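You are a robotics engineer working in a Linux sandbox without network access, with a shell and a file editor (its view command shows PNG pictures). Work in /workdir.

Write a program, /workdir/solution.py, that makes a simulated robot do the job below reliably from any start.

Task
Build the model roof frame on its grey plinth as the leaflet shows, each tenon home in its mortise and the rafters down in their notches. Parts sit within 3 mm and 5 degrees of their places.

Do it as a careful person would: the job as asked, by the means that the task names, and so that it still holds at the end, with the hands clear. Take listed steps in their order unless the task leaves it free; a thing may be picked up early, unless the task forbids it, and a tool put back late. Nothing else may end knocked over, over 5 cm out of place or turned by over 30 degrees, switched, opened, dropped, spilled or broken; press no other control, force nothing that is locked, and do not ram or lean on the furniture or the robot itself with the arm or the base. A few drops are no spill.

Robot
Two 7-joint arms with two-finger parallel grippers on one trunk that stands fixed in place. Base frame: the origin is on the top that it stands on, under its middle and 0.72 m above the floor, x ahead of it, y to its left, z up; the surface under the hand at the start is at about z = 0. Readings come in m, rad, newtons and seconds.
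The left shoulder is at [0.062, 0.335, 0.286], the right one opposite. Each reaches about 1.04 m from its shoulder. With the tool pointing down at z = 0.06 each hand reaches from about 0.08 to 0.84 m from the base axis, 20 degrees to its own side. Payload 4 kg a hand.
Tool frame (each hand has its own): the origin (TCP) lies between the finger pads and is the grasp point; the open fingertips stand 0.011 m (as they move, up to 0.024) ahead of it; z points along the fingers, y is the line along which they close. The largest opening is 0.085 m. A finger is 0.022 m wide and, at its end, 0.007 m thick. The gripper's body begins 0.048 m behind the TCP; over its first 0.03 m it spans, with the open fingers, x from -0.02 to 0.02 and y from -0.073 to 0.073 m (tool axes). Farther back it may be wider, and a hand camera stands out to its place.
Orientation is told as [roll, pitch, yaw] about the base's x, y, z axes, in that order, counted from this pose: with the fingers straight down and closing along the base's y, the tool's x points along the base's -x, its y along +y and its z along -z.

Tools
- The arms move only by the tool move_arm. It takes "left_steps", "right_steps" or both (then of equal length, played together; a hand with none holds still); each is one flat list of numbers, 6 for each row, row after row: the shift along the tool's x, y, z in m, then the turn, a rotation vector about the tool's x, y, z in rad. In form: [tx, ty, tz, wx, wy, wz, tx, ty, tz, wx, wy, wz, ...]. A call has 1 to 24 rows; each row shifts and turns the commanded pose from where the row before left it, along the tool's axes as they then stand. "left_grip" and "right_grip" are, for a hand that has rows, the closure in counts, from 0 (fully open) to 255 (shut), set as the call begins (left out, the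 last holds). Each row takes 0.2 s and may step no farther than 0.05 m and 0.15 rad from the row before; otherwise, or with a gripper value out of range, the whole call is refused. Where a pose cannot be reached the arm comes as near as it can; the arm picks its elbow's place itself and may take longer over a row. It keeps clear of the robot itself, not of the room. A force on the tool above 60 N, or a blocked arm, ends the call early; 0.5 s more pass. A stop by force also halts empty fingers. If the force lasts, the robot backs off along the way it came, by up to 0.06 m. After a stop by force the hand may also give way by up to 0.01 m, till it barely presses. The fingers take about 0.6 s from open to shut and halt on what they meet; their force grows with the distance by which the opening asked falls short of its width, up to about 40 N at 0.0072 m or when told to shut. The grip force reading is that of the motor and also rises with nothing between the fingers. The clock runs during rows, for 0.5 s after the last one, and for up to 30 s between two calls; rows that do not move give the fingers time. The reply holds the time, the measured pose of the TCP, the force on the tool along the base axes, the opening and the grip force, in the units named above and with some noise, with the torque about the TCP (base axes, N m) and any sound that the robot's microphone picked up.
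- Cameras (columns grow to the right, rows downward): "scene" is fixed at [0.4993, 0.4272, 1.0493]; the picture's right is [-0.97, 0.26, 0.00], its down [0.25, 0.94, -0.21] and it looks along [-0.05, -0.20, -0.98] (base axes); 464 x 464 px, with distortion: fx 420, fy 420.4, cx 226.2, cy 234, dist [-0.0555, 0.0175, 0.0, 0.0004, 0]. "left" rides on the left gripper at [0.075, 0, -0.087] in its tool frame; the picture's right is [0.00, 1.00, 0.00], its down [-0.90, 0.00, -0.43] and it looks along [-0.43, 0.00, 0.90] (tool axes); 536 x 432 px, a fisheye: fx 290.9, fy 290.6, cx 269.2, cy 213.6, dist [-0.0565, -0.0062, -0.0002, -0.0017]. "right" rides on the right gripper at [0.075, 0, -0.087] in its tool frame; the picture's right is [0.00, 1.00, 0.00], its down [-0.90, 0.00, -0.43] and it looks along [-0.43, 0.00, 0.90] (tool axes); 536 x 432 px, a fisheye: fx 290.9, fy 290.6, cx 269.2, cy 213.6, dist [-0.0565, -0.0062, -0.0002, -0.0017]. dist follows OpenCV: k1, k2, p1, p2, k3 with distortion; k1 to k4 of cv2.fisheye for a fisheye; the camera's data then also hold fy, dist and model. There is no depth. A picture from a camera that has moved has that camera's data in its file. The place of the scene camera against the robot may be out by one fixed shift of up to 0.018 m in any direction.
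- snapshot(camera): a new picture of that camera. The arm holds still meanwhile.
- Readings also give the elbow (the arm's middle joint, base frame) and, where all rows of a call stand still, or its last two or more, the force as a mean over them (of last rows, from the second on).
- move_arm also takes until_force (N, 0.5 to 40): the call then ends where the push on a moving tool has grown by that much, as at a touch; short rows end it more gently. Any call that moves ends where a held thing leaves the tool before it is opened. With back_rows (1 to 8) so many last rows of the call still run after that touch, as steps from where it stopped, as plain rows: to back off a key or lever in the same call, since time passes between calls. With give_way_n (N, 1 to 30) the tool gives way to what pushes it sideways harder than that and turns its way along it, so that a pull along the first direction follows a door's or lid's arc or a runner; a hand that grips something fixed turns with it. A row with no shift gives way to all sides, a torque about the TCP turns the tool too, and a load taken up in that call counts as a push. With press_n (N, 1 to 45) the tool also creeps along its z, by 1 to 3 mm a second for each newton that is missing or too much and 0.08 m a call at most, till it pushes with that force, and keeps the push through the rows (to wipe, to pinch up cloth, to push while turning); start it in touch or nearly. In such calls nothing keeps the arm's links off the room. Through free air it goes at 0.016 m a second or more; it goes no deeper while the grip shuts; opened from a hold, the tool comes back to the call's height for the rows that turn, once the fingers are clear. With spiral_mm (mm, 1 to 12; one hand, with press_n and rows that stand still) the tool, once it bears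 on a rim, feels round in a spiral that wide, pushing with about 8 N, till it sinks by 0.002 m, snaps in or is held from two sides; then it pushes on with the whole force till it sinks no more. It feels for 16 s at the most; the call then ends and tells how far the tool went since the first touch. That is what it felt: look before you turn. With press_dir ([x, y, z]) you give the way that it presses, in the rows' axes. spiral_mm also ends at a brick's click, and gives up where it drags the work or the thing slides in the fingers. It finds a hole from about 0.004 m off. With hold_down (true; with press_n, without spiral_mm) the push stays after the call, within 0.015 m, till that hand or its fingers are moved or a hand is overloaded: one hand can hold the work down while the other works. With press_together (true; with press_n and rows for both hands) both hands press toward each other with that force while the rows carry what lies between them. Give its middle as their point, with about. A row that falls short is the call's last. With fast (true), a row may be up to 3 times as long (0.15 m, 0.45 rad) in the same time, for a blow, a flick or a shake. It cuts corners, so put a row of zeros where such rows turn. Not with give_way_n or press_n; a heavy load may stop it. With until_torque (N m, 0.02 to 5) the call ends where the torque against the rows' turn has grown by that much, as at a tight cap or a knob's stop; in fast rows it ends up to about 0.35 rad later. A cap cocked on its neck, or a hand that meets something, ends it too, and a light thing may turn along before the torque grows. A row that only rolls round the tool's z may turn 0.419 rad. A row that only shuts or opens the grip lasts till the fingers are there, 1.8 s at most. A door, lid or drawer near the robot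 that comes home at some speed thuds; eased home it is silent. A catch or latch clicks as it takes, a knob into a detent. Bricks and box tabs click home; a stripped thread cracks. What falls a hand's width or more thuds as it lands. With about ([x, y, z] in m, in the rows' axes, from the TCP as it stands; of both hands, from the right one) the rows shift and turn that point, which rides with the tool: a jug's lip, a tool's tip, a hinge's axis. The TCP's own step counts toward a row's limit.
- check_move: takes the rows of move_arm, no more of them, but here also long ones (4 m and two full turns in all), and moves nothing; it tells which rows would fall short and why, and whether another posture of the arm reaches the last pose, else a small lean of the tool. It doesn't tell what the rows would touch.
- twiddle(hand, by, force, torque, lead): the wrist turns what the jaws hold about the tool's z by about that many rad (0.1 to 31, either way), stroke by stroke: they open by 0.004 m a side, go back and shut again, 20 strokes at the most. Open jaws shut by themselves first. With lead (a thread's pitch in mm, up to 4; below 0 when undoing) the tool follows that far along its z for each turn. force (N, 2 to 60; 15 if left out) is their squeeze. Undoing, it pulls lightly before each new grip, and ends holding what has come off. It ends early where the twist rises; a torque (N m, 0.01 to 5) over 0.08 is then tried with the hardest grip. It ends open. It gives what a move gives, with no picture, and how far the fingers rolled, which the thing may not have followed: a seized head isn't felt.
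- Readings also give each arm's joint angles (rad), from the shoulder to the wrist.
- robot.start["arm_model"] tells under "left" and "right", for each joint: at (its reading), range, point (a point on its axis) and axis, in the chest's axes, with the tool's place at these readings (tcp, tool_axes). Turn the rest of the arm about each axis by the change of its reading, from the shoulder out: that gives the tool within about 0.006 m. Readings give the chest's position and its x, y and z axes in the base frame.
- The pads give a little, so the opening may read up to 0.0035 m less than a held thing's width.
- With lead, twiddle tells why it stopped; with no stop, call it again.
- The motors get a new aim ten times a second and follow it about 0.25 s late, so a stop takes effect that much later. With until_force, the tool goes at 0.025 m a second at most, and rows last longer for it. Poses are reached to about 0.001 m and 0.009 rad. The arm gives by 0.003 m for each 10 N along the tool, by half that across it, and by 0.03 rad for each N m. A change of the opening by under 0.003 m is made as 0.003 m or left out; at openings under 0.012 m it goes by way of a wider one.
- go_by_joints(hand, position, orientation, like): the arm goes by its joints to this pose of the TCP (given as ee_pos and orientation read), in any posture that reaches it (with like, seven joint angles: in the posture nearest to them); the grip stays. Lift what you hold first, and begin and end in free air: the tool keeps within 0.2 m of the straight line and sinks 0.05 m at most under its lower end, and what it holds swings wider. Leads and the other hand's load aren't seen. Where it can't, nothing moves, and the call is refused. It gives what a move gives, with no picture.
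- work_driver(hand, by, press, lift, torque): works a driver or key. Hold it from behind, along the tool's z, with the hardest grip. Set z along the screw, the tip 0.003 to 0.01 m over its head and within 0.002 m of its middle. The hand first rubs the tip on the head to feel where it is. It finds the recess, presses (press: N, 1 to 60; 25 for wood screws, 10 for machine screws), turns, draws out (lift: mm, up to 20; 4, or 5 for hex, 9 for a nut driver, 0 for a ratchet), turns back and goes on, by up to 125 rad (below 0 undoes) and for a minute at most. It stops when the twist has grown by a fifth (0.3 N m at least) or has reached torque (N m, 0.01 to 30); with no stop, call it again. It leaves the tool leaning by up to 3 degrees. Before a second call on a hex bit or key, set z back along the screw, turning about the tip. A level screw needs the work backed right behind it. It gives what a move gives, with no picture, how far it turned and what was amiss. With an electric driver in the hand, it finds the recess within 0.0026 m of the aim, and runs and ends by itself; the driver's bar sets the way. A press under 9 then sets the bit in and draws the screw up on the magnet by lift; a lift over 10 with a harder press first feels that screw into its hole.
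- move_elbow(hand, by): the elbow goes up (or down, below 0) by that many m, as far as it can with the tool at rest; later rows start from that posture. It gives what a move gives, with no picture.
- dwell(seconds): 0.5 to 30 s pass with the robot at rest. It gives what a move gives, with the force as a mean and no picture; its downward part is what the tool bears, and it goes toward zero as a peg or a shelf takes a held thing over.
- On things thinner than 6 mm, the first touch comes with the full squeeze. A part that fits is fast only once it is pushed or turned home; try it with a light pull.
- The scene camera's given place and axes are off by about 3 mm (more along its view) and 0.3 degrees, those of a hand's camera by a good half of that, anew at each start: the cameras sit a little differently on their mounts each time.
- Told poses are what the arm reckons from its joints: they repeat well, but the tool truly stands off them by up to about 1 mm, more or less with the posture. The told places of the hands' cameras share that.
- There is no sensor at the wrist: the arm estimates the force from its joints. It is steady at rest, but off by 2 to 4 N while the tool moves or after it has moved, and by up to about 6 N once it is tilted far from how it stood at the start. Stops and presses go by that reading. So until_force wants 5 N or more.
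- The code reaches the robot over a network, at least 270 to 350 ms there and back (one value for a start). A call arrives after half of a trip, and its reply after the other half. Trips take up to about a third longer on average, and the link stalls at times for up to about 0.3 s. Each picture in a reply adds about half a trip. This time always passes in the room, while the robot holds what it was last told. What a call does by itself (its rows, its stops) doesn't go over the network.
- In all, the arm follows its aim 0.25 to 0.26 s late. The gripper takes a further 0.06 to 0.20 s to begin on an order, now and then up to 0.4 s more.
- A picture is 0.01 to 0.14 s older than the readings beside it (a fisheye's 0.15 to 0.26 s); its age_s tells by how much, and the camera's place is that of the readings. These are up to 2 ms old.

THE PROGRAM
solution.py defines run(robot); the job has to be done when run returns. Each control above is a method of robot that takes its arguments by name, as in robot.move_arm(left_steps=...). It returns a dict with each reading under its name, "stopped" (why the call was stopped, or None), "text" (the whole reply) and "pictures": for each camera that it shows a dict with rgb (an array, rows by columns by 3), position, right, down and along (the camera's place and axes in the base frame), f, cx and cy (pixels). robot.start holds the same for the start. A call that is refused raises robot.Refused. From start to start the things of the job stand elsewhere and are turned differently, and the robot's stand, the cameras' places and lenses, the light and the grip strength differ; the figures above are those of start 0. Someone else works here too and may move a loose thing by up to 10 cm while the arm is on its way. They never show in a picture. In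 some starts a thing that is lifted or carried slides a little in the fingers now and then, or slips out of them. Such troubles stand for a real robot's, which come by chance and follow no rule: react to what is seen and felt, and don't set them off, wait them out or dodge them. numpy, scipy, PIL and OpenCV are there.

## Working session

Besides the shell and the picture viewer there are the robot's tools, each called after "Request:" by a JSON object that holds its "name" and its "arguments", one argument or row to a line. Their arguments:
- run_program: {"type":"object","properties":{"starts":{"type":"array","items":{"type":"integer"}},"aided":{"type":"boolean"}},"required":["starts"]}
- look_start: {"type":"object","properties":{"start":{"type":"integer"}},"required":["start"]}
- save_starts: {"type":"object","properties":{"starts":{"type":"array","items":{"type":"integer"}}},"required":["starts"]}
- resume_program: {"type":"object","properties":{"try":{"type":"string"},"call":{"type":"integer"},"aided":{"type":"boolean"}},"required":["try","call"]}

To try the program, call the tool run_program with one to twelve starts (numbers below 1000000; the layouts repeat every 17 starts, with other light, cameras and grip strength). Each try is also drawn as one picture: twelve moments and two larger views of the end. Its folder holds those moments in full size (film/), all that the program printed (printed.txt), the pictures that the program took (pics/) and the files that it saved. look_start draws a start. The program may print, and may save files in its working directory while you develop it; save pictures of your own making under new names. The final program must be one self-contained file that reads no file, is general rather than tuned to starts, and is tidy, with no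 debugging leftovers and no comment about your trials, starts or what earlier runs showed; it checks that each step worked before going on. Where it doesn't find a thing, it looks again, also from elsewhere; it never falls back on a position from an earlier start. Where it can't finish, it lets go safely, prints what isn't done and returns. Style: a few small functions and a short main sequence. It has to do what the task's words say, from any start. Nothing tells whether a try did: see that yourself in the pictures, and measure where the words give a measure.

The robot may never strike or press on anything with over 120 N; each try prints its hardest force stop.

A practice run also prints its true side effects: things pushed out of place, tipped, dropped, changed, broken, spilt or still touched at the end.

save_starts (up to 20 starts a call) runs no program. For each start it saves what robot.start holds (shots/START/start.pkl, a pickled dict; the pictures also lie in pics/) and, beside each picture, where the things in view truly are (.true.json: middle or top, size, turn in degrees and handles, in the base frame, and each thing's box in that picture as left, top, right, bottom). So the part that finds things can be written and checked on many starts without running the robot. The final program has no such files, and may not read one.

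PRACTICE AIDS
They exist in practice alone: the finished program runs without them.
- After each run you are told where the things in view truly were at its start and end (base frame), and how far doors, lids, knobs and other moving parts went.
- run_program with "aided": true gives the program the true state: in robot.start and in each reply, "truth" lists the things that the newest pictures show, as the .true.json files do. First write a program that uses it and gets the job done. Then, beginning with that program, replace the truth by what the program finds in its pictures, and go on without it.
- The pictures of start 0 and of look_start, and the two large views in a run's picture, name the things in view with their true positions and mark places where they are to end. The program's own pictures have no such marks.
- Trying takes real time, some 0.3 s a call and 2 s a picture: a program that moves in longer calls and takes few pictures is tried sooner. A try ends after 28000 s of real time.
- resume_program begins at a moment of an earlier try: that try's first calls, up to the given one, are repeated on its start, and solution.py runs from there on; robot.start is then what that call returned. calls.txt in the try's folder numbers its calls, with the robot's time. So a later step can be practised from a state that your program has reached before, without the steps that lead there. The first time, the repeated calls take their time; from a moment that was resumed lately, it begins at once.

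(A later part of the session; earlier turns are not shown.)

```bash
cd /workdir && cat src/a_head.py src/b_shapes.py src/c_vision.py src/d_arm.py
```

```text
"""Builds the model roof frame. Lengths are in mm, poses are 4x4 matrices in the base frame."""
import functools
import itertools

import cv2
import numpy as np
from scipy.spatial import cKDTree
from scipy.spatial.transform import Rotation

X, Y, Z = np.eye(3)


# ---------------------------------------------------------------- poses

def shift(x=0., y=0., z=0.):
    T = np.eye(4)
    T[:3, 3] = x, y, z
    return T


def twist(d):
    """Pose from a shift and a rotation vector."""
    T = shift(*d[:3])
    T[:3, :3] = cv2.Rodrigues(np.array(d[3:], float))[0]
    return T


def turn(axis, degrees):
    return twist(np.r_[0, 0, 0, np.radians(degrees) * np.asarray(axis)])


def inv(T):
    return np.linalg.inv(T)


def gap(A, B):
    """Shift and rotation vector that lead from pose A to pose B, in A's axes."""
    D = inv(A) @ B
    return np.r_[D[:3, 3], Rotation.from_matrix(D[:3, :3]).as_rotvec()]


def apply(T, points):
    return np.asarray(points, float) @ T[:3, :3].T + T[:3, 3]


def norm(v):
    return np.linalg.norm(v, axis=-1)


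def heading(T):
    return np.degrees(np.arctan2(T[1, 0], T[0, 0]))


def spread(mm, degrees):
    """Uncertainty of a pose along and about its own axes."""
    return np.r_[np.broadcast_to(mm, 3), np.radians(np.broadcast_to(degrees, 3))]


# ---------------------------------------------------------------- shapes of the parts

MORTISE = 10.8


def box(centre, size, pitch=0.):
    return shift(*centre) @ turn(Y, pitch), np.array(size, float) / 2


def prism(outline, width):
    """Edges (start, end, normals of both faces, concave) of an anticlockwise x-z outline drawn out along y."""
    corners = [np.array([x, 0., z]) for x, z in outline]
    sides = [b - a for a, b in zip(corners, corners[1:] + corners[:1])]
    normals = [np.array([s[2], 0, -s[0]]) / norm(s) for s in sides]
    edges = []
    for i, (a, side, normal) in enumerate(zip(corners, sides, normals)):
        half = Y * width / 2
        edges += [(a + s * half, a + side + s * half, normal, s * Y, False) for s in (-1, 1)]
        edges.append((a - half, a + half, normal, normals[i - 1], side @ normals[i - 1] > 0))
    return edges


def slab(length, width, bottom, top):
    return prism([(-length / 2, bottom), (length / 2, bottom), (length / 2, top), (-length / 2, top)], width)


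def rims(centres, z, up):
    ring = np.array([(-1, -1, 0), (1, -1, 0), (1, 1, 0), (-1, 1, 0), (-1, -1, 0)]) * MORTISE / 2
    return [(a + (x, y, z), b + (x, y, z), up * Z, up * Z, False)
            for x, y in centres for a, b in zip(ring, ring[1:])]


class Shape:
    """Points along a part's edges, to be matched with pictures, and the boxes that fill it."""

    def __init__(self, name, edges, boxes):
        self.name, self.boxes = name, boxes
        self.core = np.vstack([apply(frame, np.outer(np.linspace(-.8, .8, 2 + int(half.max() / 8)),
                                                     half * (np.arange(3) == half.argmax()))) for frame, half in boxes])
        rows = []
        for number, (a, b, n1, n2, concave) in enumerate(edges):
            length = norm(b - a)
            count = int(np.clip(length / 3, 1, 6 + length / 7))
            for s in (np.arange(count) + .5) / count:
                rows.append(np.r_[a + s * (b - a), (b - a) / length, n1, n2, concave, number, length])
        rows = np.array(rows)
        self.points, self.tangents, self.n1, self.n2 = np.split(rows[:, :12], 4, axis=1)
        self.concave, self.edge, self.length = rows[:, 12] > 0, rows[:, 13], rows[:, 14]
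        self.low, self.high = self.points.min(0), self.points.max(0)


def post_shape(name, foot, body, head):
    levels = np.cumsum([0, foot, body, head]) - (foot + body + head) / 2
    pieces = list(zip((10, 18, 10), levels, levels[1:]))
    edges = [e for w, a, b in pieces for e in slab(w, w, a, b)
             if w == 18 or not (e[0][2] == e[1][2] and e[0][2] in levels[1:3])]
    return Shape(name, edges, [box((0, 0, (a + b) / 2), (w, w, b - a)) for w, a, b in pieces])


def tie_shape():
    edges = slab(150, 18, -8, 8) + rims([(-55, 0), (0, 0), (55, 0)], 8, 1) + rims([(-55, 0), (55, 0)], -8, -1)
    return Shape('tie beam', edges, [box((0, 0, 0), (150, 18, 16))])


def purlin_shape(notch=13.2, floor=2.):
    cuts = [x + s * notch / 2 for x in NOTCHES for s in (-1, 1)]
    top = [(x, z) for i, x in enumerate(cuts) for z in ((floor, 8) if i % 2 else (8, floor))]
    edges = prism([(-128, 8), (-128, -8), (128, -8), (128, 8)] + top[::-1], 18)
    edges += rims([(-85, 0), (85, 0)], 8, 1) + rims([(-85, 0), (85, 0)], -8, -1)
    ends = np.reshape([-128] + cuts + [128], (-1, 2))
    lands = [box(((a + b) / 2, 0, 0), (b - a, 18, 16)) for a, b in ends]
    return Shape('notched beam', edges, [box((0, 0, (floor - 8) / 2), (256, 18, floor + 8))] + lands)


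def rafter_shape():
    half = [(9.8, 28.4), (9.8, 23), (56, -23.5), (65.3, -23.5), (65.3, -32.6), (84.2, -51.6), (84.2, -55.6),
            (88, -55.6), (88, -31.9)]
    outline = half + [(0, 56)] + [(-x, z) for x, z in half[::-1]]
    legs = [box((s * 41, 0, 3.4), (108, 11.7, 16.4), s * 45) for s in (-1, 1)]
    legs += [box((s * 85, 0, -42), (5.6, 11, 20)) for s in (-1, 1)]
    return Shape('rafter pair', prism(outline, 11.7), legs + [box((0, 0, 42), (19, 11.7, 19), 45)])


NOTCHES = (-112, -40, 40, 112)
SOCKETS = [(x, y) for x in (-85, 85) for y in (-55, 55)]
PLINTH = Shape('plinth', slab(256, 168, -22, 0) + rims(SOCKETS, 0, 1), [box((0, 0, -11), (256, 168, 22))])
LONG = post_shape('long post', 10, 70, 31)
SHORT = post_shape('short post', 12, 52, 12)
TIE, PURLIN, RAFTER = tie_shape(), purlin_shape(), rafter_shape()


def hand_boxes(opening):
    """The camera, then the gripper, in the tool's frame."""
    tip = 24.5 - 13.5 * (opening / 85) ** 3
    inner = opening / 2
    boxes = [box((83, 0, -100), (40, 44, 40)), box((-42, 0, -103), (28, 40, 46)),
             box((0, 0, -74), (40, 134 + opening / 5, 46)), box((0, 0, -200), (84, 84, 215))]
    for s in (-1, 1):
        boxes += [box((0, s * (inner + 3.8), tip - 19), (22, 7.6, 38)),
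                  box((0, s * (inner + 7.3), tip - 25), (18, 14.6, 38)),
                  box((0, s * (inner + 12), tip - 50), (34, 26, 20)),
                  box((0, s * (inner + 50) / 2, tip - 69), (38, 50 - inner + opening / 2, 20))]
    return boxes


def placed(T, boxes):
    return [(T @ frame, half) for frame, half in boxes]


def hidden(points, eye, boxes):
    """Which points lie behind or inside any of the boxes, seen from the eye."""
    out = np.zeros(len(points), bool)
    for frame, half in boxes:
        start = (points - frame[:3, 3]) @ frame[:3, :3]
        ray = (eye - frame[:3, 3]) @ frame[:3, :3] - start + 1e-9
        a, b = (-half - start) / ray, (half - start) / ray
        out |= np.maximum(np.minimum(a, b).max(1), 0) < np.minimum(np.maximum(a, b).min(1), 1)
    return out


def grown(boxes, by):
    return [(frame, half + by) for frame, half in boxes]


# ---------------------------------------------------------------- fitting shapes to pictures

class Frame:
    """A pose that the pictures may adjust."""

    def __init__(self, T):
        self.T = T


class Part(Frame):
    """A part; while it is held, its pose counts from the tool."""

    def __init__(self, shape, T, held=False):
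        self.shape, self.T, self.held = shape, T, held

    def boxes(self):
        return placed(self.T, self.shape.boxes)


def camera_pose(picture):
    axes = np.array([picture['right'], picture['down'], picture['along']], float).T
    T = shift(*np.array(picture['position']) * 1000)
    T[:3, :3] = Rotation.from_matrix(axes).as_matrix()
    return T


class View(Frame):
    """A picture, with the pose of the tool that carried the camera on its mount."""

    def __init__(self, picture, tool, mount, opening=None):
        self.lens, self.told, self.T, self.mount = picture, tool, tool, mount
        self.rgb = picture['rgb'].astype(np.float32)
        self.light = self.rgb ** 2
        self.hand = [] if opening is None else hand_boxes(opening)[1:]
        self.fisheye = picture.get('model') == 'fisheye'

    def camera(self):
        return self.T @ self.mount.T

    def pose_of(self, part):
        return self.T @ part.T if part.held else part.T

    def project(self, points):
        x, y, z = np.moveaxis(apply(inv(self.camera()), points), -1, 0)
        k = self.lens.get('dist', np.zeros(5))
        if self.fisheye:
            r = np.hypot(x, y) + 1e-9
            angle = np.minimum(np.arctan2(r, z), 1.4)
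            scale = angle * np.polyval(np.r_[k[3::-1], 1], angle ** 2) / r
            u, v = x * scale, y * scale
        else:
            x, y = x / z, y / z
            r2 = x * x + y * y
            scale = np.polyval([k[4], k[1], k[0], 1], r2)
            u = x * scale + 2 * k[2] * x * y + k[3] * (r2 + 2 * x * x)
            v = y * scale + 2 * k[3] * x * y + k[2] * (r2 + 2 * y * y)
        f = self.lens['f']
        return np.stack([u * f + self.lens['cx'], v * self.lens.get('fy', f) + self.lens['cy']], -1)

    def covers(self, uv, margin=5):
        size = np.array(self.rgb.shape[1::-1])
        inside = ((uv > margin) & (uv < size - 1 - margin)).all(-1)
        return inside & (norm(uv - (self.lens['cx'], self.lens['cy'])) < 268 - margin) if self.fisheye else inside

    def sample(self, uv, image=None):
        flat = uv.reshape(len(uv), -1, 2).astype(np.float32)
        out = cv2.remap(self.rgb if image is None else image, flat[..., 0], flat[..., 1], cv2.INTER_LINEAR)
        return out.reshape(*uv.shape[:-1], -1)


def image_lines(view, points, tangents):
    """Where edge points fall in a picture, and the directions along and across the edge there."""
    uv = view.project(points)
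    along = view.project(points + .1 * tangents) - uv
    scale = norm(along)[:, None] + 1e-12
    along = along / scale
    return uv, along, along[:, ::-1] * (1, -1), scale[:, 0] * 10


def visible(view, part, others=()):
    """Indices of the part's edge points that the picture should show clearly."""
    shape, T, eye = part.shape, view.pose_of(part), view.camera()[:3, 3]
    sight = apply(inv(T), eye) - shape.points
    front1, front2 = (sight * shape.n1).sum(1) > 0, (sight * shape.n2).sum(1) > 0
    index = np.flatnonzero(np.where(shape.concave, front1 & front2, front1 | front2))
    points = apply(T, shape.points[index])
    uv, along, across, scale = image_lines(view, points, shape.tangents[index] @ T[:3, :3].T)
    cover = grown(placed(T, shape.boxes), -.15) + grown(placed(view.T, view.hand), 1.)
    for other in others:
        if other is not part:
            cover += grown(placed(view.pose_of(other), other.shape.boxes), -.15)
    keep = view.covers(uv) & (scale * shape.length[index] > 3) & ~hidden(points, eye, cover)
    index, uv, along, across = index[keep], uv[keep], along[keep], across[keep]
    if len(index) < 2:
        return index
    i, j = cKDTree(uv).query_pairs(9, output_type='ndarray').T
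    apart = abs(((uv[i] - uv[j]) * across[i]).sum(1))
    crowded = (shape.edge[index[i]] != shape.edge[index[j]]) & (abs((along[i] * along[j]).sum(1)) > .97) \
        & (apart > .4) & (apart < 2.2)
    return np.delete(index, np.r_[i[crowded], j[crowded]])


def find_edges(view, uv, along, across, reach):
    """Offset (px) across each line to the best colour step nearby, and that step's strength."""
    offsets = np.arange(-np.ceil(reach) - 1.5, np.ceil(reach) + 1.6, .5)
    spots = uv[:, None, None] + offsets[:, None, None] * across[:, None, None] \
        + np.array([-1.5, -.5, .5, 1.5])[:, None] * along[:, None, None]
    profile = view.sample(spots, view.light).mean(2)
    level = np.sqrt(profile.mean((1, 2)) + 100)[:, None]
    steps = norm(profile[:, 4:] - profile[:, :-4]) / (2 * level)
    before, step, after, offsets = steps[:, :-2], steps[:, 1:-1], steps[:, 2:], offsets[3:-3]
    worth = np.sqrt(step) * (step >= before) * (step > after) * np.exp(-(offsets / reach) ** 2)
    rows, best = np.arange(len(uv)), worth.argmax(1)
    a, b, c = before[rows, best], step[rows, best], after[rows, best]
    fraction = np.clip((c - a) / np.maximum(2 * (2 * b - a - c), 1e-6), -.5, .5)
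    return offsets[best] + .5 * fraction, b * (worth[rows, best] > 0)


def edge_terms(view, part, index, reach):
    """Edge points, how their picture offsets change as they move, the offsets and their weights."""
    T = view.pose_of(part)
    points = apply(T, part.shape.points[index])
    uv, along, across, _ = image_lines(view, points, part.shape.tangents[index] @ T[:3, :3].T)
    slope = ((view.project(points[:, None] + .1 * np.eye(3)) - uv[:, None]) * across[:, None]).sum(-1) * 10
    offset, strength = find_edges(view, uv, along, across, reach)
    weight = strength ** 2 / (strength ** 2 + 20 ** 2) / (1 + (offset / (.3 * reach)) ** 2) ** 2
    return points, slope, offset, weight


def adjust(views, parts, free, others=(), reaches=(5, 4, 3, 2.5, 2, 1.5, 1.5, 1.2, 1.2)):
    """Moves the free frames ({frame: spread}) until the parts' edges lie on those in the pictures."""
    frames = list(free)
    priors = [frame.T.copy() for frame in frames]
    firmness = np.concatenate([free[frame] for frame in frames]) ** -2.
    for step, reach in enumerate(reaches):
        if step % 4 == 0:
            seen = [(v, p, visible(v, p, [*parts, *others])) for v in views for p in parts]
        matrix = np.diag(firmness)
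        pull = firmness * np.concatenate([gap(frame.T, prior) for frame, prior in zip(frames, priors)])
        for view, part, index in seen:
            if len(index) == 0:
                continue
            points, slope, offset, weight = edge_terms(view, part, index, reach)
            links = {part: (view.pose_of(part), 1), view.mount: (view.camera(), -1), view: (view.T, part.held - 1)}
            rows = np.zeros((len(index), len(frames), 6))
            for frame, (T, sign) in links.items():
                if frame in free:
                    lever = np.cross(points - T[:3, 3], slope)
                    rows[:, frames.index(frame)] = sign * np.c_[slope @ T[:3, :3], lever @ T[:3, :3]]
            rows, weight = rows.reshape(len(index), -1), weight / (.25 + .15 * reach) ** 2
            matrix += rows.T @ (rows * weight[:, None])
            pull += rows.T @ (offset * weight)
        for frame, change in zip(frames, np.linalg.solve(matrix, pull).reshape(-1, 6)):
            frame.T = frame.T @ twist(change)


def hits(view, part, others):
    """The part's visible edge points, and how well each lies on an edge in the picture."""
    index, T = visible(view, part, others), view.pose_of(part)
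    if len(index) == 0:
        return index, np.zeros(0)
    lines = image_lines(view, apply(T, part.shape.points[index]), part.shape.tangents[index] @ T[:3, :3].T)
    offset, strength = find_edges(view, *lines[:3], 1.2)
    return index, np.clip((strength - 5) / 10, 0, 1) * (abs(offset) < .8)


def support(views, parts, others=()):
    """Share of the parts' visible edge points that lie on an edge in the pictures, and their number."""
    values = np.concatenate([hits(view, part, others)[1] for view in views for part in parts])
    return values.sum() / max(len(values), 1), len(values)


def held_support(view, part, others):
    """The same share for a held part, with the few edges that show a slide counting for half."""
    index, values = hits(view, part, others)
    crosswise = abs(part.shape.tangents[index] @ part.T[1, :3]) > .9
    return sum(values[kind].sum() / (kind.sum() + 1) for kind in (crosswise, ~crosswise)) / 2


# ---------------------------------------------------------------- the arm

class Trouble(Exception):
    """A step went wrong; it may be tried again."""


def pointing_down(x, y, z, yaw):
    return shift(x, y, z) @ turn(Z, yaw) @ turn(Y, 180)


class Arm:
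    """One arm: its commanded pose (aim), its measured pose (told) and its camera."""

    def __init__(self, robot, side):
        self.robot, self.side = robot, side
        self.read(robot.start)
        self.aim = self.told
        model = robot.start['arm_model'][side]
        shoulder, elbow, wrist = np.array(model['point'])[1::2] * 1000
        self.shoulder = shoulder + np.array(robot.start['chest position']) * 1000
        self.upper, self.fore = norm(elbow - shoulder), norm(wrist - elbow)
        self.length = norm(np.array(model['tcp']) * 1000 - wrist)
        self.mount = Frame(inv(self.told) @ camera_pose(robot.start['pictures'][side]))

    def read(self, reply):
        self.told = shift(*np.array(reply[self.side + '_ee_pos']) * 1000)
        self.told[:3, :3] = Rotation.from_euler('xyz', reply[self.side + '_orientation']).as_matrix()
        self.told = self.told @ turn(Y, 180)
        self.opening = reply[self.side + '_width'] * 1000
        self.force = np.array(reply[self.side + '_force'])
        self.elbow = np.array(reply[self.side + '_elbow']) * 1000

    def posture(self, T):
        """Distance from shoulder to wrist, and the wrist's bend and roll (degrees), with the elbow up."""
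        to_wrist = T[:3, 3] - self.length * T[:3, 2] - self.shoulder
        span = norm(to_wrist)
        hinge = np.cross(Z, to_wrist) / norm(to_wrist[:2])
        droop = np.arccos(np.clip((span ** 2 + self.fore ** 2 - self.upper ** 2) / (2 * span * self.fore), -1, 1))
        forearm = turn(hinge, np.degrees(droop))[:3, :3] @ to_wrist / span
        axis = np.cross(T[:3, 2], forearm)
        return span, np.degrees(np.arccos(forearm @ T[:3, 2])), np.degrees(np.arctan2(axis @ T[:3, 0], axis @ T[:3, 1]))

    def reaches(self, T):
        span, bend, roll = self.posture(T)
        return 261 < span < self.upper + self.fore - 6 and 8 < bend < 110 and abs(roll) < 150

    def within_reach(self, T):
        """The pose shifted toward or away from the shoulder as far as the arm's reach needs."""
        *level, up = T[:3, 3] - self.length * T[:3, 2] - self.shoulder
        span = np.clip(norm([*level, up]), 262, self.upper + self.fore - 7)
        return shift(*np.array(level) * (np.sqrt(span ** 2 - up ** 2) / norm(level) - 1), 0) @ T

    def between(self, A, B, step=45.):
        """Poses from A to B on a straight line, rolling the way round that the wrist allows."""
        roll = self.posture(B)[2] - self.posture(A)[2]
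        swing = gap(A, B @ turn(Z, -roll))[3:]
        whole = norm(swing + np.radians(roll) * Z)
        count = int(max(norm(B[:3, 3] - A[:3, 3]) / step, whole / (step / 330)) - 1e-6) + 1
        poses = []
        for s in np.arange(1, count + 1) / count:
            poses.append(A @ twist(np.r_[0, 0, 0, swing * s]) @ turn(Z, roll * s))
            poses[-1][:3, 3] = A[:3, 3] + s * (B[:3, 3] - A[:3, 3])
        return poses

    def move(self, *goals, opening=None, step=45., **options):
        """Goes through the goals; returns why it stopped early, or None."""
        poses = [self.aim]
        for goal in goals:
            poses += self.between(poses[-1], goal, step)
        if opening is not None:
            options[self.side + '_grip'] = int(np.clip(255 - 3 * opening, 0, 255))
        for first in range(0, len(poses) - 1, 24):
            leg = poses[first:first + 25]
            rows = np.array([gap(a, b) for a, b in zip(leg, leg[1:])]) * np.repeat([.001, 1], 3)
            reply = self.robot.move_arm(**{self.side + '_steps': rows.ravel().tolist()}, **options)
            self.read(reply)
            self.aim = leg[-1]
            if reply['stopped'] or 'out of reach' in reply['text']:
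                self.aim = self.stopped_at(leg) if 'as was asked' in str(reply['stopped']) else self.told
                return reply['stopped'] or 'out of reach'
        drift = gap(self.aim, self.told)
        if norm(self.force) < 4.5 and norm(drift[:3]) < 3:
            self.aim = self.aim @ twist(.35 * drift)

    def stopped_at(self, leg):
        """The commanded pose after a touch: on the rows' line, as far along as the tool got."""
        poses = [T for a, b in zip(leg, leg[1:]) for T in self.between(a, b, max(.1, norm(gap(a, b)[:3]) / 20))]
        return min([leg[0]] + poses, key=lambda T: norm(T[:3, 3] - self.told[:3, 3]))

    def raise_elbow(self):
        """Brings the elbow back up if it has sagged to one side."""
        to_wrist = self.told[:3, 3] - self.length * self.told[:3, 2] - self.shoulder
        span = norm(to_wrist)
        along = min((span ** 2 + self.upper ** 2 - self.fore ** 2) / (2 * span), self.upper)
        top = self.shoulder[2] + (along * to_wrist[2] + np.sqrt(self.upper ** 2 - along ** 2) * norm(to_wrist[:2])) / span
        if top - self.elbow[2] > 20:
            print('  elbow', top - self.elbow[2], np.degrees(STATE['last']['left_joint angles']).round())  # dbg
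            self.read(self.robot.move_elbow(hand=self.side, by=(top - self.elbow[2] - 3) / 1000))
            print('  elbow', top - self.elbow[2], np.degrees(STATE['last']['left_joint angles']).round(), deg(gap(self.aim, self.told)))  # dbg

    def look(self):
        picture = self.robot.snapshot(camera=self.side)['pictures'][self.side]
        return View(picture, self.told, self.mount, self.opening)
```

```bash
cd /workdir && cat src/e_find.py src/f_plan.py
```

```text
# ---------------------------------------------------------------- finding things

def ground_points(area, step, z):
    x, y = np.meshgrid(np.arange(area[0], area[1], step), np.arange(area[2], area[3], step))
    return np.stack([x, y, np.full_like(x, z, float)], -1)


def greenness(rgb):
    return (rgb[..., 1] - rgb[..., 0]) / (rgb.sum(-1) + 30)


# Each wood's colour against the plinth's, as log red/green, log green/blue and log brightness, and the leeway.
WOODS = {LONG: ((.35, .5, -.8), (.17, .35, .6)), TIE: ((.33, .35, -.25), (.11, .25, .8)),
         PURLIN: ((.21, .45, -.1), (.14, .17, .8)), RAFTER: ((.06, .25, .1), (.2, .25, .7))}
WOODS[SHORT] = WOODS[LONG]


def likeness(view, rgb, shape):
    r, g, b = np.moveaxis(np.log((rgb + 2) / view.mount.white), -1, 0)
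    colour, leeway = np.float32(WOODS[shape])
    return np.exp(-(((np.stack([r - g, g - b, g], -1) - colour) / leeway) ** 2).sum(-1))


def outline(mask, points):
    """Pose, length and width of the rectangle round the mask's largest patch; None without one."""
    count, labels, stats, _ = cv2.connectedComponentsWithStats(mask.astype(np.uint8))
    if count < 2:
        return None
    patch = points[labels == 1 + stats[1:, cv2.CC_STAT_AREA].argmax()]
    (x, y), (a, b), angle = cv2.minAreaRect(patch[:, :2].astype(np.float32))
    angle = (angle + 90 * (b > a) + 90) % 180 - 90
    return shift(x, y, patch[0, 2]) @ turn(Z, angle), max(a, b), min(a, b)


def find_mat(view):
    points = ground_points((0, 1200, -600, 600), 4, 9)
    uv = view.project(points)
    green = (greenness(view.sample(uv)) > .04) & view.covers(uv) & (view.sample(uv)[..., 1] > view.sample(uv)[..., 2])
    return outline(cv2.morphologyEx(green.astype(np.uint8), cv2.MORPH_CLOSE, np.ones((11, 11))), points)


def find_plinth(views, mat):
    """The plinth's rough pose: the large grey patch on the mat."""
    points = apply(mat, ground_points((-340, 340, -150, 150), 2, 22))
    votes = seen = 0
    for view in views:
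        uv = view.project(points)
        rgb = view.sample(uv)
        valid = view.covers(uv) & (rgb.max(-1) > 70)
        votes = votes + valid * (rgb.min(-1) > .65 * rgb.max(-1)) * (greenness(rgb) < .03)
        seen = seen + valid
    grey = cv2.morphologyEx((votes > .5 * seen).astype(np.uint8), cv2.MORPH_OPEN, np.ones((5, 5)))
    return outline(grey, points)


class Evidence:
    """How well the pictures show a wood's colour, or an edge of some direction, over each spot of an area."""

    STEP, PAD, HALF, SCALE = 2, 66, 400, 230

    def __init__(self, views, area):
        self.corner = np.array(area[::2], float)
        self.size = ((np.array(area[1::2]) - self.corner) // self.STEP).astype(int)
        self.rays = ground_points((-self.HALF, self.HALF) * 2, 1, -self.SCALE) / self.SCALE
        self.views = views
        self.rgb, self.gradients, self.weights = zip(*map(self.straight_down, views))
        self.features, self.levels = {}, {}

    def straight_down(self, view):
        """Colours, gradients and weights of a picture redrawn as if it looked straight down."""
        eye = view.camera()[:3, 3]
        uv = view.project(eye + self.rays)
        rgb = view.sample(uv)
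        coarse = eye + 400 * self.rays[4::8, 4::8]
        hand = hidden(coarse.reshape(-1, 3), eye, grown(placed(view.T, view.hand), 2)).reshape(coarse.shape[:2])
        weight = (view.covers(uv) & ~hand.repeat(8, 0).repeat(8, 1)) / norm(self.rays) ** 3
        wood = cv2.dilate((greenness(rgb / view.mount.white * 170) < 0).astype(np.float32), np.ones((5, 5)))
        gx, gy = (cv2.Sobel(rgb, -1, *order, scale=.25) for order in ((1, 0), (0, 1)))
        return rgb, [(a * b).sum(-1) * wood for a, b in ((gx, gx), (gx, gy), (gy, gy))], weight.astype(np.float32)

    def edges(self, tangent):
        way = np.array(tangent[:2]) + (tangent[2] * self.rays[..., :2] if tangent[2] else 0)
        c, s = np.moveaxis(way / (norm(way)[..., None] + 1e-9), -1, 0).astype(np.float32)
        for xx, xy, yy in self.gradients:
            lengthwise = abs(c * c * xx + 2 * c * s * xy + s * s * yy)
            clear = np.maximum(np.sqrt(abs(xx + yy - lengthwise)) - np.sqrt(lengthwise) - 3, 0)
            yield cv2.dilate(clear / (clear + 10), np.ones((3, 3)))

    def level(self, z, feature):
        """The map at height z for a feature: a shape (its colour) or an edge's direction."""
        if feature not in self.features:
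            maps = self.edges(feature) if isinstance(feature, tuple) else map(
                likeness, self.views, self.rgb, itertools.repeat(feature))
            self.features[feature] = [(255 * image).astype(np.uint8) for image in maps]
        if (z, feature) not in self.levels:
            total, weights = 0, 1e-7
            for view, *images in zip(self.views, self.weights, self.features[feature]):
                eye = view.camera()[:3, 3]
                k = self.SCALE / max(eye[2] - z, 20)
                origin = (self.corner - self.PAD * self.STEP - eye[:2]) * k + self.HALF
                w, e = (cv2.warpAffine(image, np.c_[np.eye(2) * k * self.STEP, origin], self.size + 2 * self.PAD,
                                       flags=cv2.WARP_INVERSE_MAP | cv2.INTER_LINEAR) for image in images)
                total, weights = total + w * e * k, weights + w * k
            self.levels[z, feature] = (total / weights).astype(np.uint8)
        return self.levels[z, feature]

    def mean(self, points, features):
        total = np.zeros(self.size[::-1], np.uint16)
        for point, feature in zip(points, features):
            i, j = np.round(point[:2] / self.STEP).astype(int) + self.PAD
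            total += self.level(round(point[2] / 3) * 3, feature)[j:j + self.size[1], i:i + self.size[0]]
        return total * np.float32(1 / 255 / len(points))

    def score(self, shape, T):
        """Match of the shape's colour and its upper and upright edges, for the pose T shifted to each spot."""
        top = (np.maximum(shape.n1 @ T[2, :3], shape.n2 @ T[2, :3]) > .5) & ~shape.concave
        index = top | (abs(shape.tangents @ T[2, :3]) > .9) & (shape.length > 25)
        ways = shape.tangents[index] @ T[:3, :3].T
        ways = np.round(4 * ways * np.sign(ways @ (.0101, .1003, 1))[:, None]) + 0.
        edges = self.mean(apply(T, shape.points[index]), map(tuple, ways))
        return edges * (.3 + .7 * self.mean(apply(T, shape.core), itertools.repeat(shape)))

    def peaks(self, shape, poses, count):
        """The best few places of the shape, among the given poses and all their shifts."""
        best, which = np.zeros(self.size[::-1], np.float32), np.zeros(self.size[::-1], int)
        for number, T in enumerate(poses):
            score = self.score(shape, T)
            which[score > best] = number
            best = np.maximum(best, score)
        found = []
        for _ in range(count):
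            j, i = np.unravel_index(best.argmax(), best.shape)
            found.append((best[j, i], shift(*(self.corner + self.STEP * np.array([i, j]))) @ poses[which[j, i]]))
            cv2.circle(best, (i, j), 5, 0, -1)
        return found


def resting(shape, R, ground):
    """The pose R raised so that the shape just touches the ground."""
    return shift(0, 0, ground - apply(R, shape.points)[:, 2].min()) @ R


def paint(views, part, others):
    """How well the colours inside the part's outline fit its wood."""
    values = [0.]
    for view in views:
        points = apply(view.pose_of(part), part.shape.core)
        cover = placed(view.T, view.hand) + [b for other in others if other is not part for b in other.boxes()]
        uv = view.project(points)
        uv = uv[view.covers(uv) & ~hidden(points, view.camera()[:3, 3], cover)]
        if len(uv):
            values += list(likeness(view, view.sample(uv), part.shape))
    return np.mean(values)


def best_views(views, T):
    """The views that see a place from nearest and most steeply."""
    def rank(view):
        sight = view.camera()[:3, 3] - T[:3, 3]
        blocked = hidden(T[None, :3, 3], view.camera()[:3, 3], placed(view.T, view.hand))[0]
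        return norm(sight) ** 2 / sight[2] * (1 + .5 * blocked + 2 * ~view.covers(view.project(T[:3, 3]), 30))
    return sorted(views, key=rank)[:4]


def loosely(T, mm=3., degrees=3.):
    """The spread of a resting part's pose: its height and lean are known better than its place and heading."""
    up = abs(T[2, :3])
    return spread(mm * (1 - .6 * up), degrees * (.3 + .7 * up))


def in_fingers(T, mm, degrees):
    """The spread of a held part's pose: it can slide and turn on the pads, but hardly leave their plane."""
    across = abs(T[1, :3])
    return spread(mm + (.3 - mm) * across, .4 + (degrees - .4) * across)


def distance(points, boxes):
    """Least distance from the points to the boxes; below zero inside."""
    frames, halves = map(np.array, zip(*boxes))
    out = abs((points - frames[:, None, :3, 3]) @ frames[:, :3, :3]) - halves[:, None]
    return (norm(np.maximum(out, 0)) + np.minimum(out.max(-1), 0)).min()


def overlaps(part, others):
    return distance(apply(part.T, part.shape.core), [b for other in others for b in other.boxes()]) < 4.5


def settle(views, shape, T, others):
    """The best fit near the pose T, over a beam's four faces or over both kinds of post."""
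    if shape in (TIE, PURLIN):
        starts = [Part(shape, T @ turn(X, roll)) for roll in (0, 90, 180, 270)]
    else:
        starts = [Part(shape, shift(x, y) @ T) for x, y in ((0, 0), (5, 0), (-5, 0), (0, 5), (0, -5))]
    if shape is LONG and T[2, 2] > .9:
        starts += [Part(SHORT, part.T @ shift(0, 0, LONG.low[2] - SHORT.low[2])) for part in starts]

    def worth(part):
        adjust(views, [part], {part: loosely(part.T, 4, 5)}, others, (4, 3, 3, 2, 2, 1.5, 1.2))
        share, count = support(views, [part], others)
        return (share - .4) * count
    return max(starts, key=worth)


def credit(views, part, others):
    """How far to believe in a part: by its edges in all the views and in the second best, and by its colour."""
    shares = [support([view], [part], others) for view in views]
    second = sorted(share * count / (count + 8) for share, count in shares)[-2]
    return (support(views, [part], others)[0] + second) / 2 * min(1, paint(views, part, others) / .2)


def find_parts(evidence, shape, poses, wanted, known, least):
    """Up to the wanted number of parts of one shape, clear of the known ones and of each other."""
    fits, found = [], []
    for _, T in evidence.peaks(shape, poses, wanted + 12):
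        if not overlaps(Part(shape, T), known + [part for value, part in fits if value > .72]):
            views = best_views(evidence.views, T)
            part = settle(views, shape, T, known)
            fits.append((credit(views, part, known), part))
    for value, part in sorted(fits, key=lambda fit: -fit[0]):
        if value > least and part.shape is shape and len(found) < wanted and not overlaps(part, known + found):
            part.value = value  # dbg
            found.append(part)
    return found


def standing_poses(shape, plinth):
    """Posts and rafters in their holders, which are square to the plinth, and beams on the table or mat."""
    if shape in (TIE, PURLIN):
        return [resting(shape, turn(Z, yaw), ground) for yaw in np.arange(0, 180, 1.) for ground in (1, 10)]
    return [resting(shape, turn(Z, heading(plinth) + 90 * (shape is RAFTER)), 11)]


def fallen_poses(shape, plinth):
    """A part lying flat on the table, the mat or the plinth."""
    flat = turn(Y, 90) if shape in (LONG, SHORT) else turn(X, 90)
    return [resting(shape, turn(Z, yaw) @ flat, ground) for yaw in np.arange(0, 360, 2.) for ground in (0, 9, 20, 31)]


# ---------------------------------------------------------------- the leaflet

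class Step:
    """A part's place on the plinth, its joints (mouth, step that carries it) and how deep they go."""

    def __init__(self, shape, pose, depth, joints):
        self.shape, self.pose, self.depth = shape, pose, depth
        self.mouths, self.carriers = np.array([j[0] for j in joints], float), [j[1] for j in joints]


def leaflet():
    posts = {(x, y): Step(LONG, shift(x, y, 45.5), 10, [((x, y, 0), None)]) for x, y in SOCKETS[::-1]}
    ties = {x: Step(TIE, shift(x, 0, 78) @ turn(Z, 90), 31, [((x, y, 101), posts[x, y]) for y in (-55, 55)])
            for x in (85, -85)}
    plates = {y: Step(PURLIN, shift(0, y, 94), 15, [((x, y, 101), posts[x, y]) for x in (-85, 85)]) for y in (-55, 55)}
    kings = {x: Step(SHORT, shift(x, 0, 112), 12, [((x, 0, 86), ties[x])]) for x in (85, -85)}
    ridge = Step(PURLIN, shift(0, 0, 146), 12, [((x, 0, 150), kings[x]) for x in (-85, 85)])
    rafters = [Step(RAFTER, shift(x, 0, 119.5) @ turn(Z, 90), 6,
                    [((x, -55, 102), plates[-55]), ((x, 55, 102), plates[55]), ((x, 0, 154), ridge)])
               for x in NOTCHES[::-1]]
    return [*posts.values(), *ties.values(), *plates.values(), *kings.values(), ridge, *rafters]


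def equals(shape, T):
    """The poses in which the shape fills the same space."""
    return [T @ turn(Z, yaw) for yaw in range(0, 360, 90 if shape in (LONG, SHORT) else 180)]


def nearest_equal(shape, T, like):
    return min(equals(shape, T), key=lambda pose: norm(gap(pose, like)[3:]))


def misfit(part, T):
    """How far a part is from a pose, in mm and in degrees."""
    error = gap(nearest_equal(part.shape, T, part.T), part.T)
    return norm(error[:3]), np.degrees(norm(error[3:]))


def aligned(T, points, wanted, exact):
    """The pose T moved so that its points come near the wanted ones, and the exact ones onto them."""
    R = np.eye(4)
    R[:3, :3] = Rotation.align_vectors(*(np.vstack([p - p.mean(0), 5 * np.eye(3)]) for p in (wanted, points)))[0].as_matrix()
    return shift(*(wanted - apply(R, points))[exact].mean(0)) @ R @ T


# ---------------------------------------------------------------- grasps and free space

TIP = 24.


def grasp(point, yaw, tilt, depth=0.):
    """The tool's pose with its fingertips so far past a point."""
    return shift(*point) @ turn(Z, yaw) @ turn(Y, 180 + tilt) @ shift(0, 0, depth - TIP)


def grasps(part):
    """Cost, the tool's pose on the part before and after the fingers shut, and the width between them."""
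    if part.shape is RAFTER:
        for yaw, tilt in itertools.product((0, 180), range(-30, 31, 10)):
            yield abs(tilt) / 5, *[grasp((0, 0, 39), yaw, tilt)] * 2, 12
    elif part.shape in (LONG, SHORT):
        below_shoulder = 0, 0, part.shape.boxes[1][0][2, 3] + part.shape.boxes[1][1][2] - 12
        for yaw, tilt, depth in itertools.product(range(0, 360, 90), range(-60, 61, 10), (6, 0)):
            yield abs(tilt) / 5 + 6 - depth, *[grasp(below_shoulder, yaw, tilt, depth)] * 2, 18
    else:
        face = max(range(0, 360, 90), key=lambda roll: (part.T @ turn(X, roll))[2, 2])
        wide, tall = (8, 9) if face % 180 else (9, 8)
        upright = turn(X, face)
        for lean, catch in itertools.product(range(-33, 34, 3), (13, 10, 7.5, 5.5, 3.5)):
            sin, cos, leaning = abs(np.sin(np.radians(lean))), np.cos(np.radians(lean)), turn(X, face + lean)
            for along, yaw, tilt in itertools.product(np.linspace(-.75, .75, 7), (0, 180), (0, -15, 15, -30, 30)):
                height = tall * cos - wide * sin - catch + 11 * abs(np.sin(np.radians(tilt)))
                hold = grasp((along * part.shape.high[0], 0, height), yaw, tilt)
                cost = abs(lean) + abs(tilt) / 4 + 10 * abs(along) + (abs(catch - 5.5) if face else 90 / catch - 7)
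                yield cost, leaning @ hold, upright @ hold, 2 * (wide * cos + tall * sin)


def is_firm(shape, hold):
    """Whether a grasp is good enough to fit the part with."""
    x, y, z = apply(hold, (0, 0, TIP))
    return shape not in (TIE, PURLIN) or abs(x) < 40 and z < 1 and abs(hold[1, 1]) > .998 and hold[2, 2] < -.94


def wire(boxes, step=9.):
    """Points along the edges of the boxes."""
    points = []
    for (frame, half), axis in itertools.product(boxes, range(3)):
        ticks = [np.linspace(-h, h, 2 + int(2 * h / step) * (i == axis)) for i, h in enumerate(half)]
        points.append(apply(frame, np.stack(np.meshgrid(*ticks), -1).reshape(-1, 3)))
    return np.vstack(points)


class Body:
    """Boxes and their edges, for measuring gaps."""

    def __init__(self, boxes, ground=()):
        self.solids, self.boxes, self.points = boxes, boxes + list(ground), wire(boxes)

    def gap_to(self, other, T):
        """Least distance to another body at the pose T."""
        seen = apply(inv(T), self.points)
        near = ((seen > other.points.min(0) - 30) & (seen < other.points.max(0) + 30)).all(1)
        return min(distance(apply(T, other.points), self.boxes), distance(seen[near], other.boxes) if near.any() else 30)


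@functools.cache
def body_of_hand(opening):
    return Body(hand_boxes(opening))


def holder_boxes(part):
    """The piece of rack or stand under an upright post or rafter pair."""
    size = {LONG: (64, 64, 12), SHORT: (64, 64, 12), RAFTER: (196, 56, 20)}.get(part.shape)
    foot = shift(*part.T[:2, 3], 9) @ turn(Z, heading(part.T))
    return placed(foot, [box((0, 0, size[2] / 2), size)]) if size and part.T[2, 2] > .9 else []


def cheapest(options, surcharge):
    """Total cost and the option (cost, ...) for which it is about the least; (inf, None) if none will do."""
    best, patience = (np.inf, None), 12
    for option in sorted(options, key=lambda option: option[0]):
        if option[0] >= best[0] or patience == 0:
            break
        total = option[0] + surcharge(*option[1:])
        patience -= total < np.inf
        if total < best[0]:
            best = total, option
    return best
```

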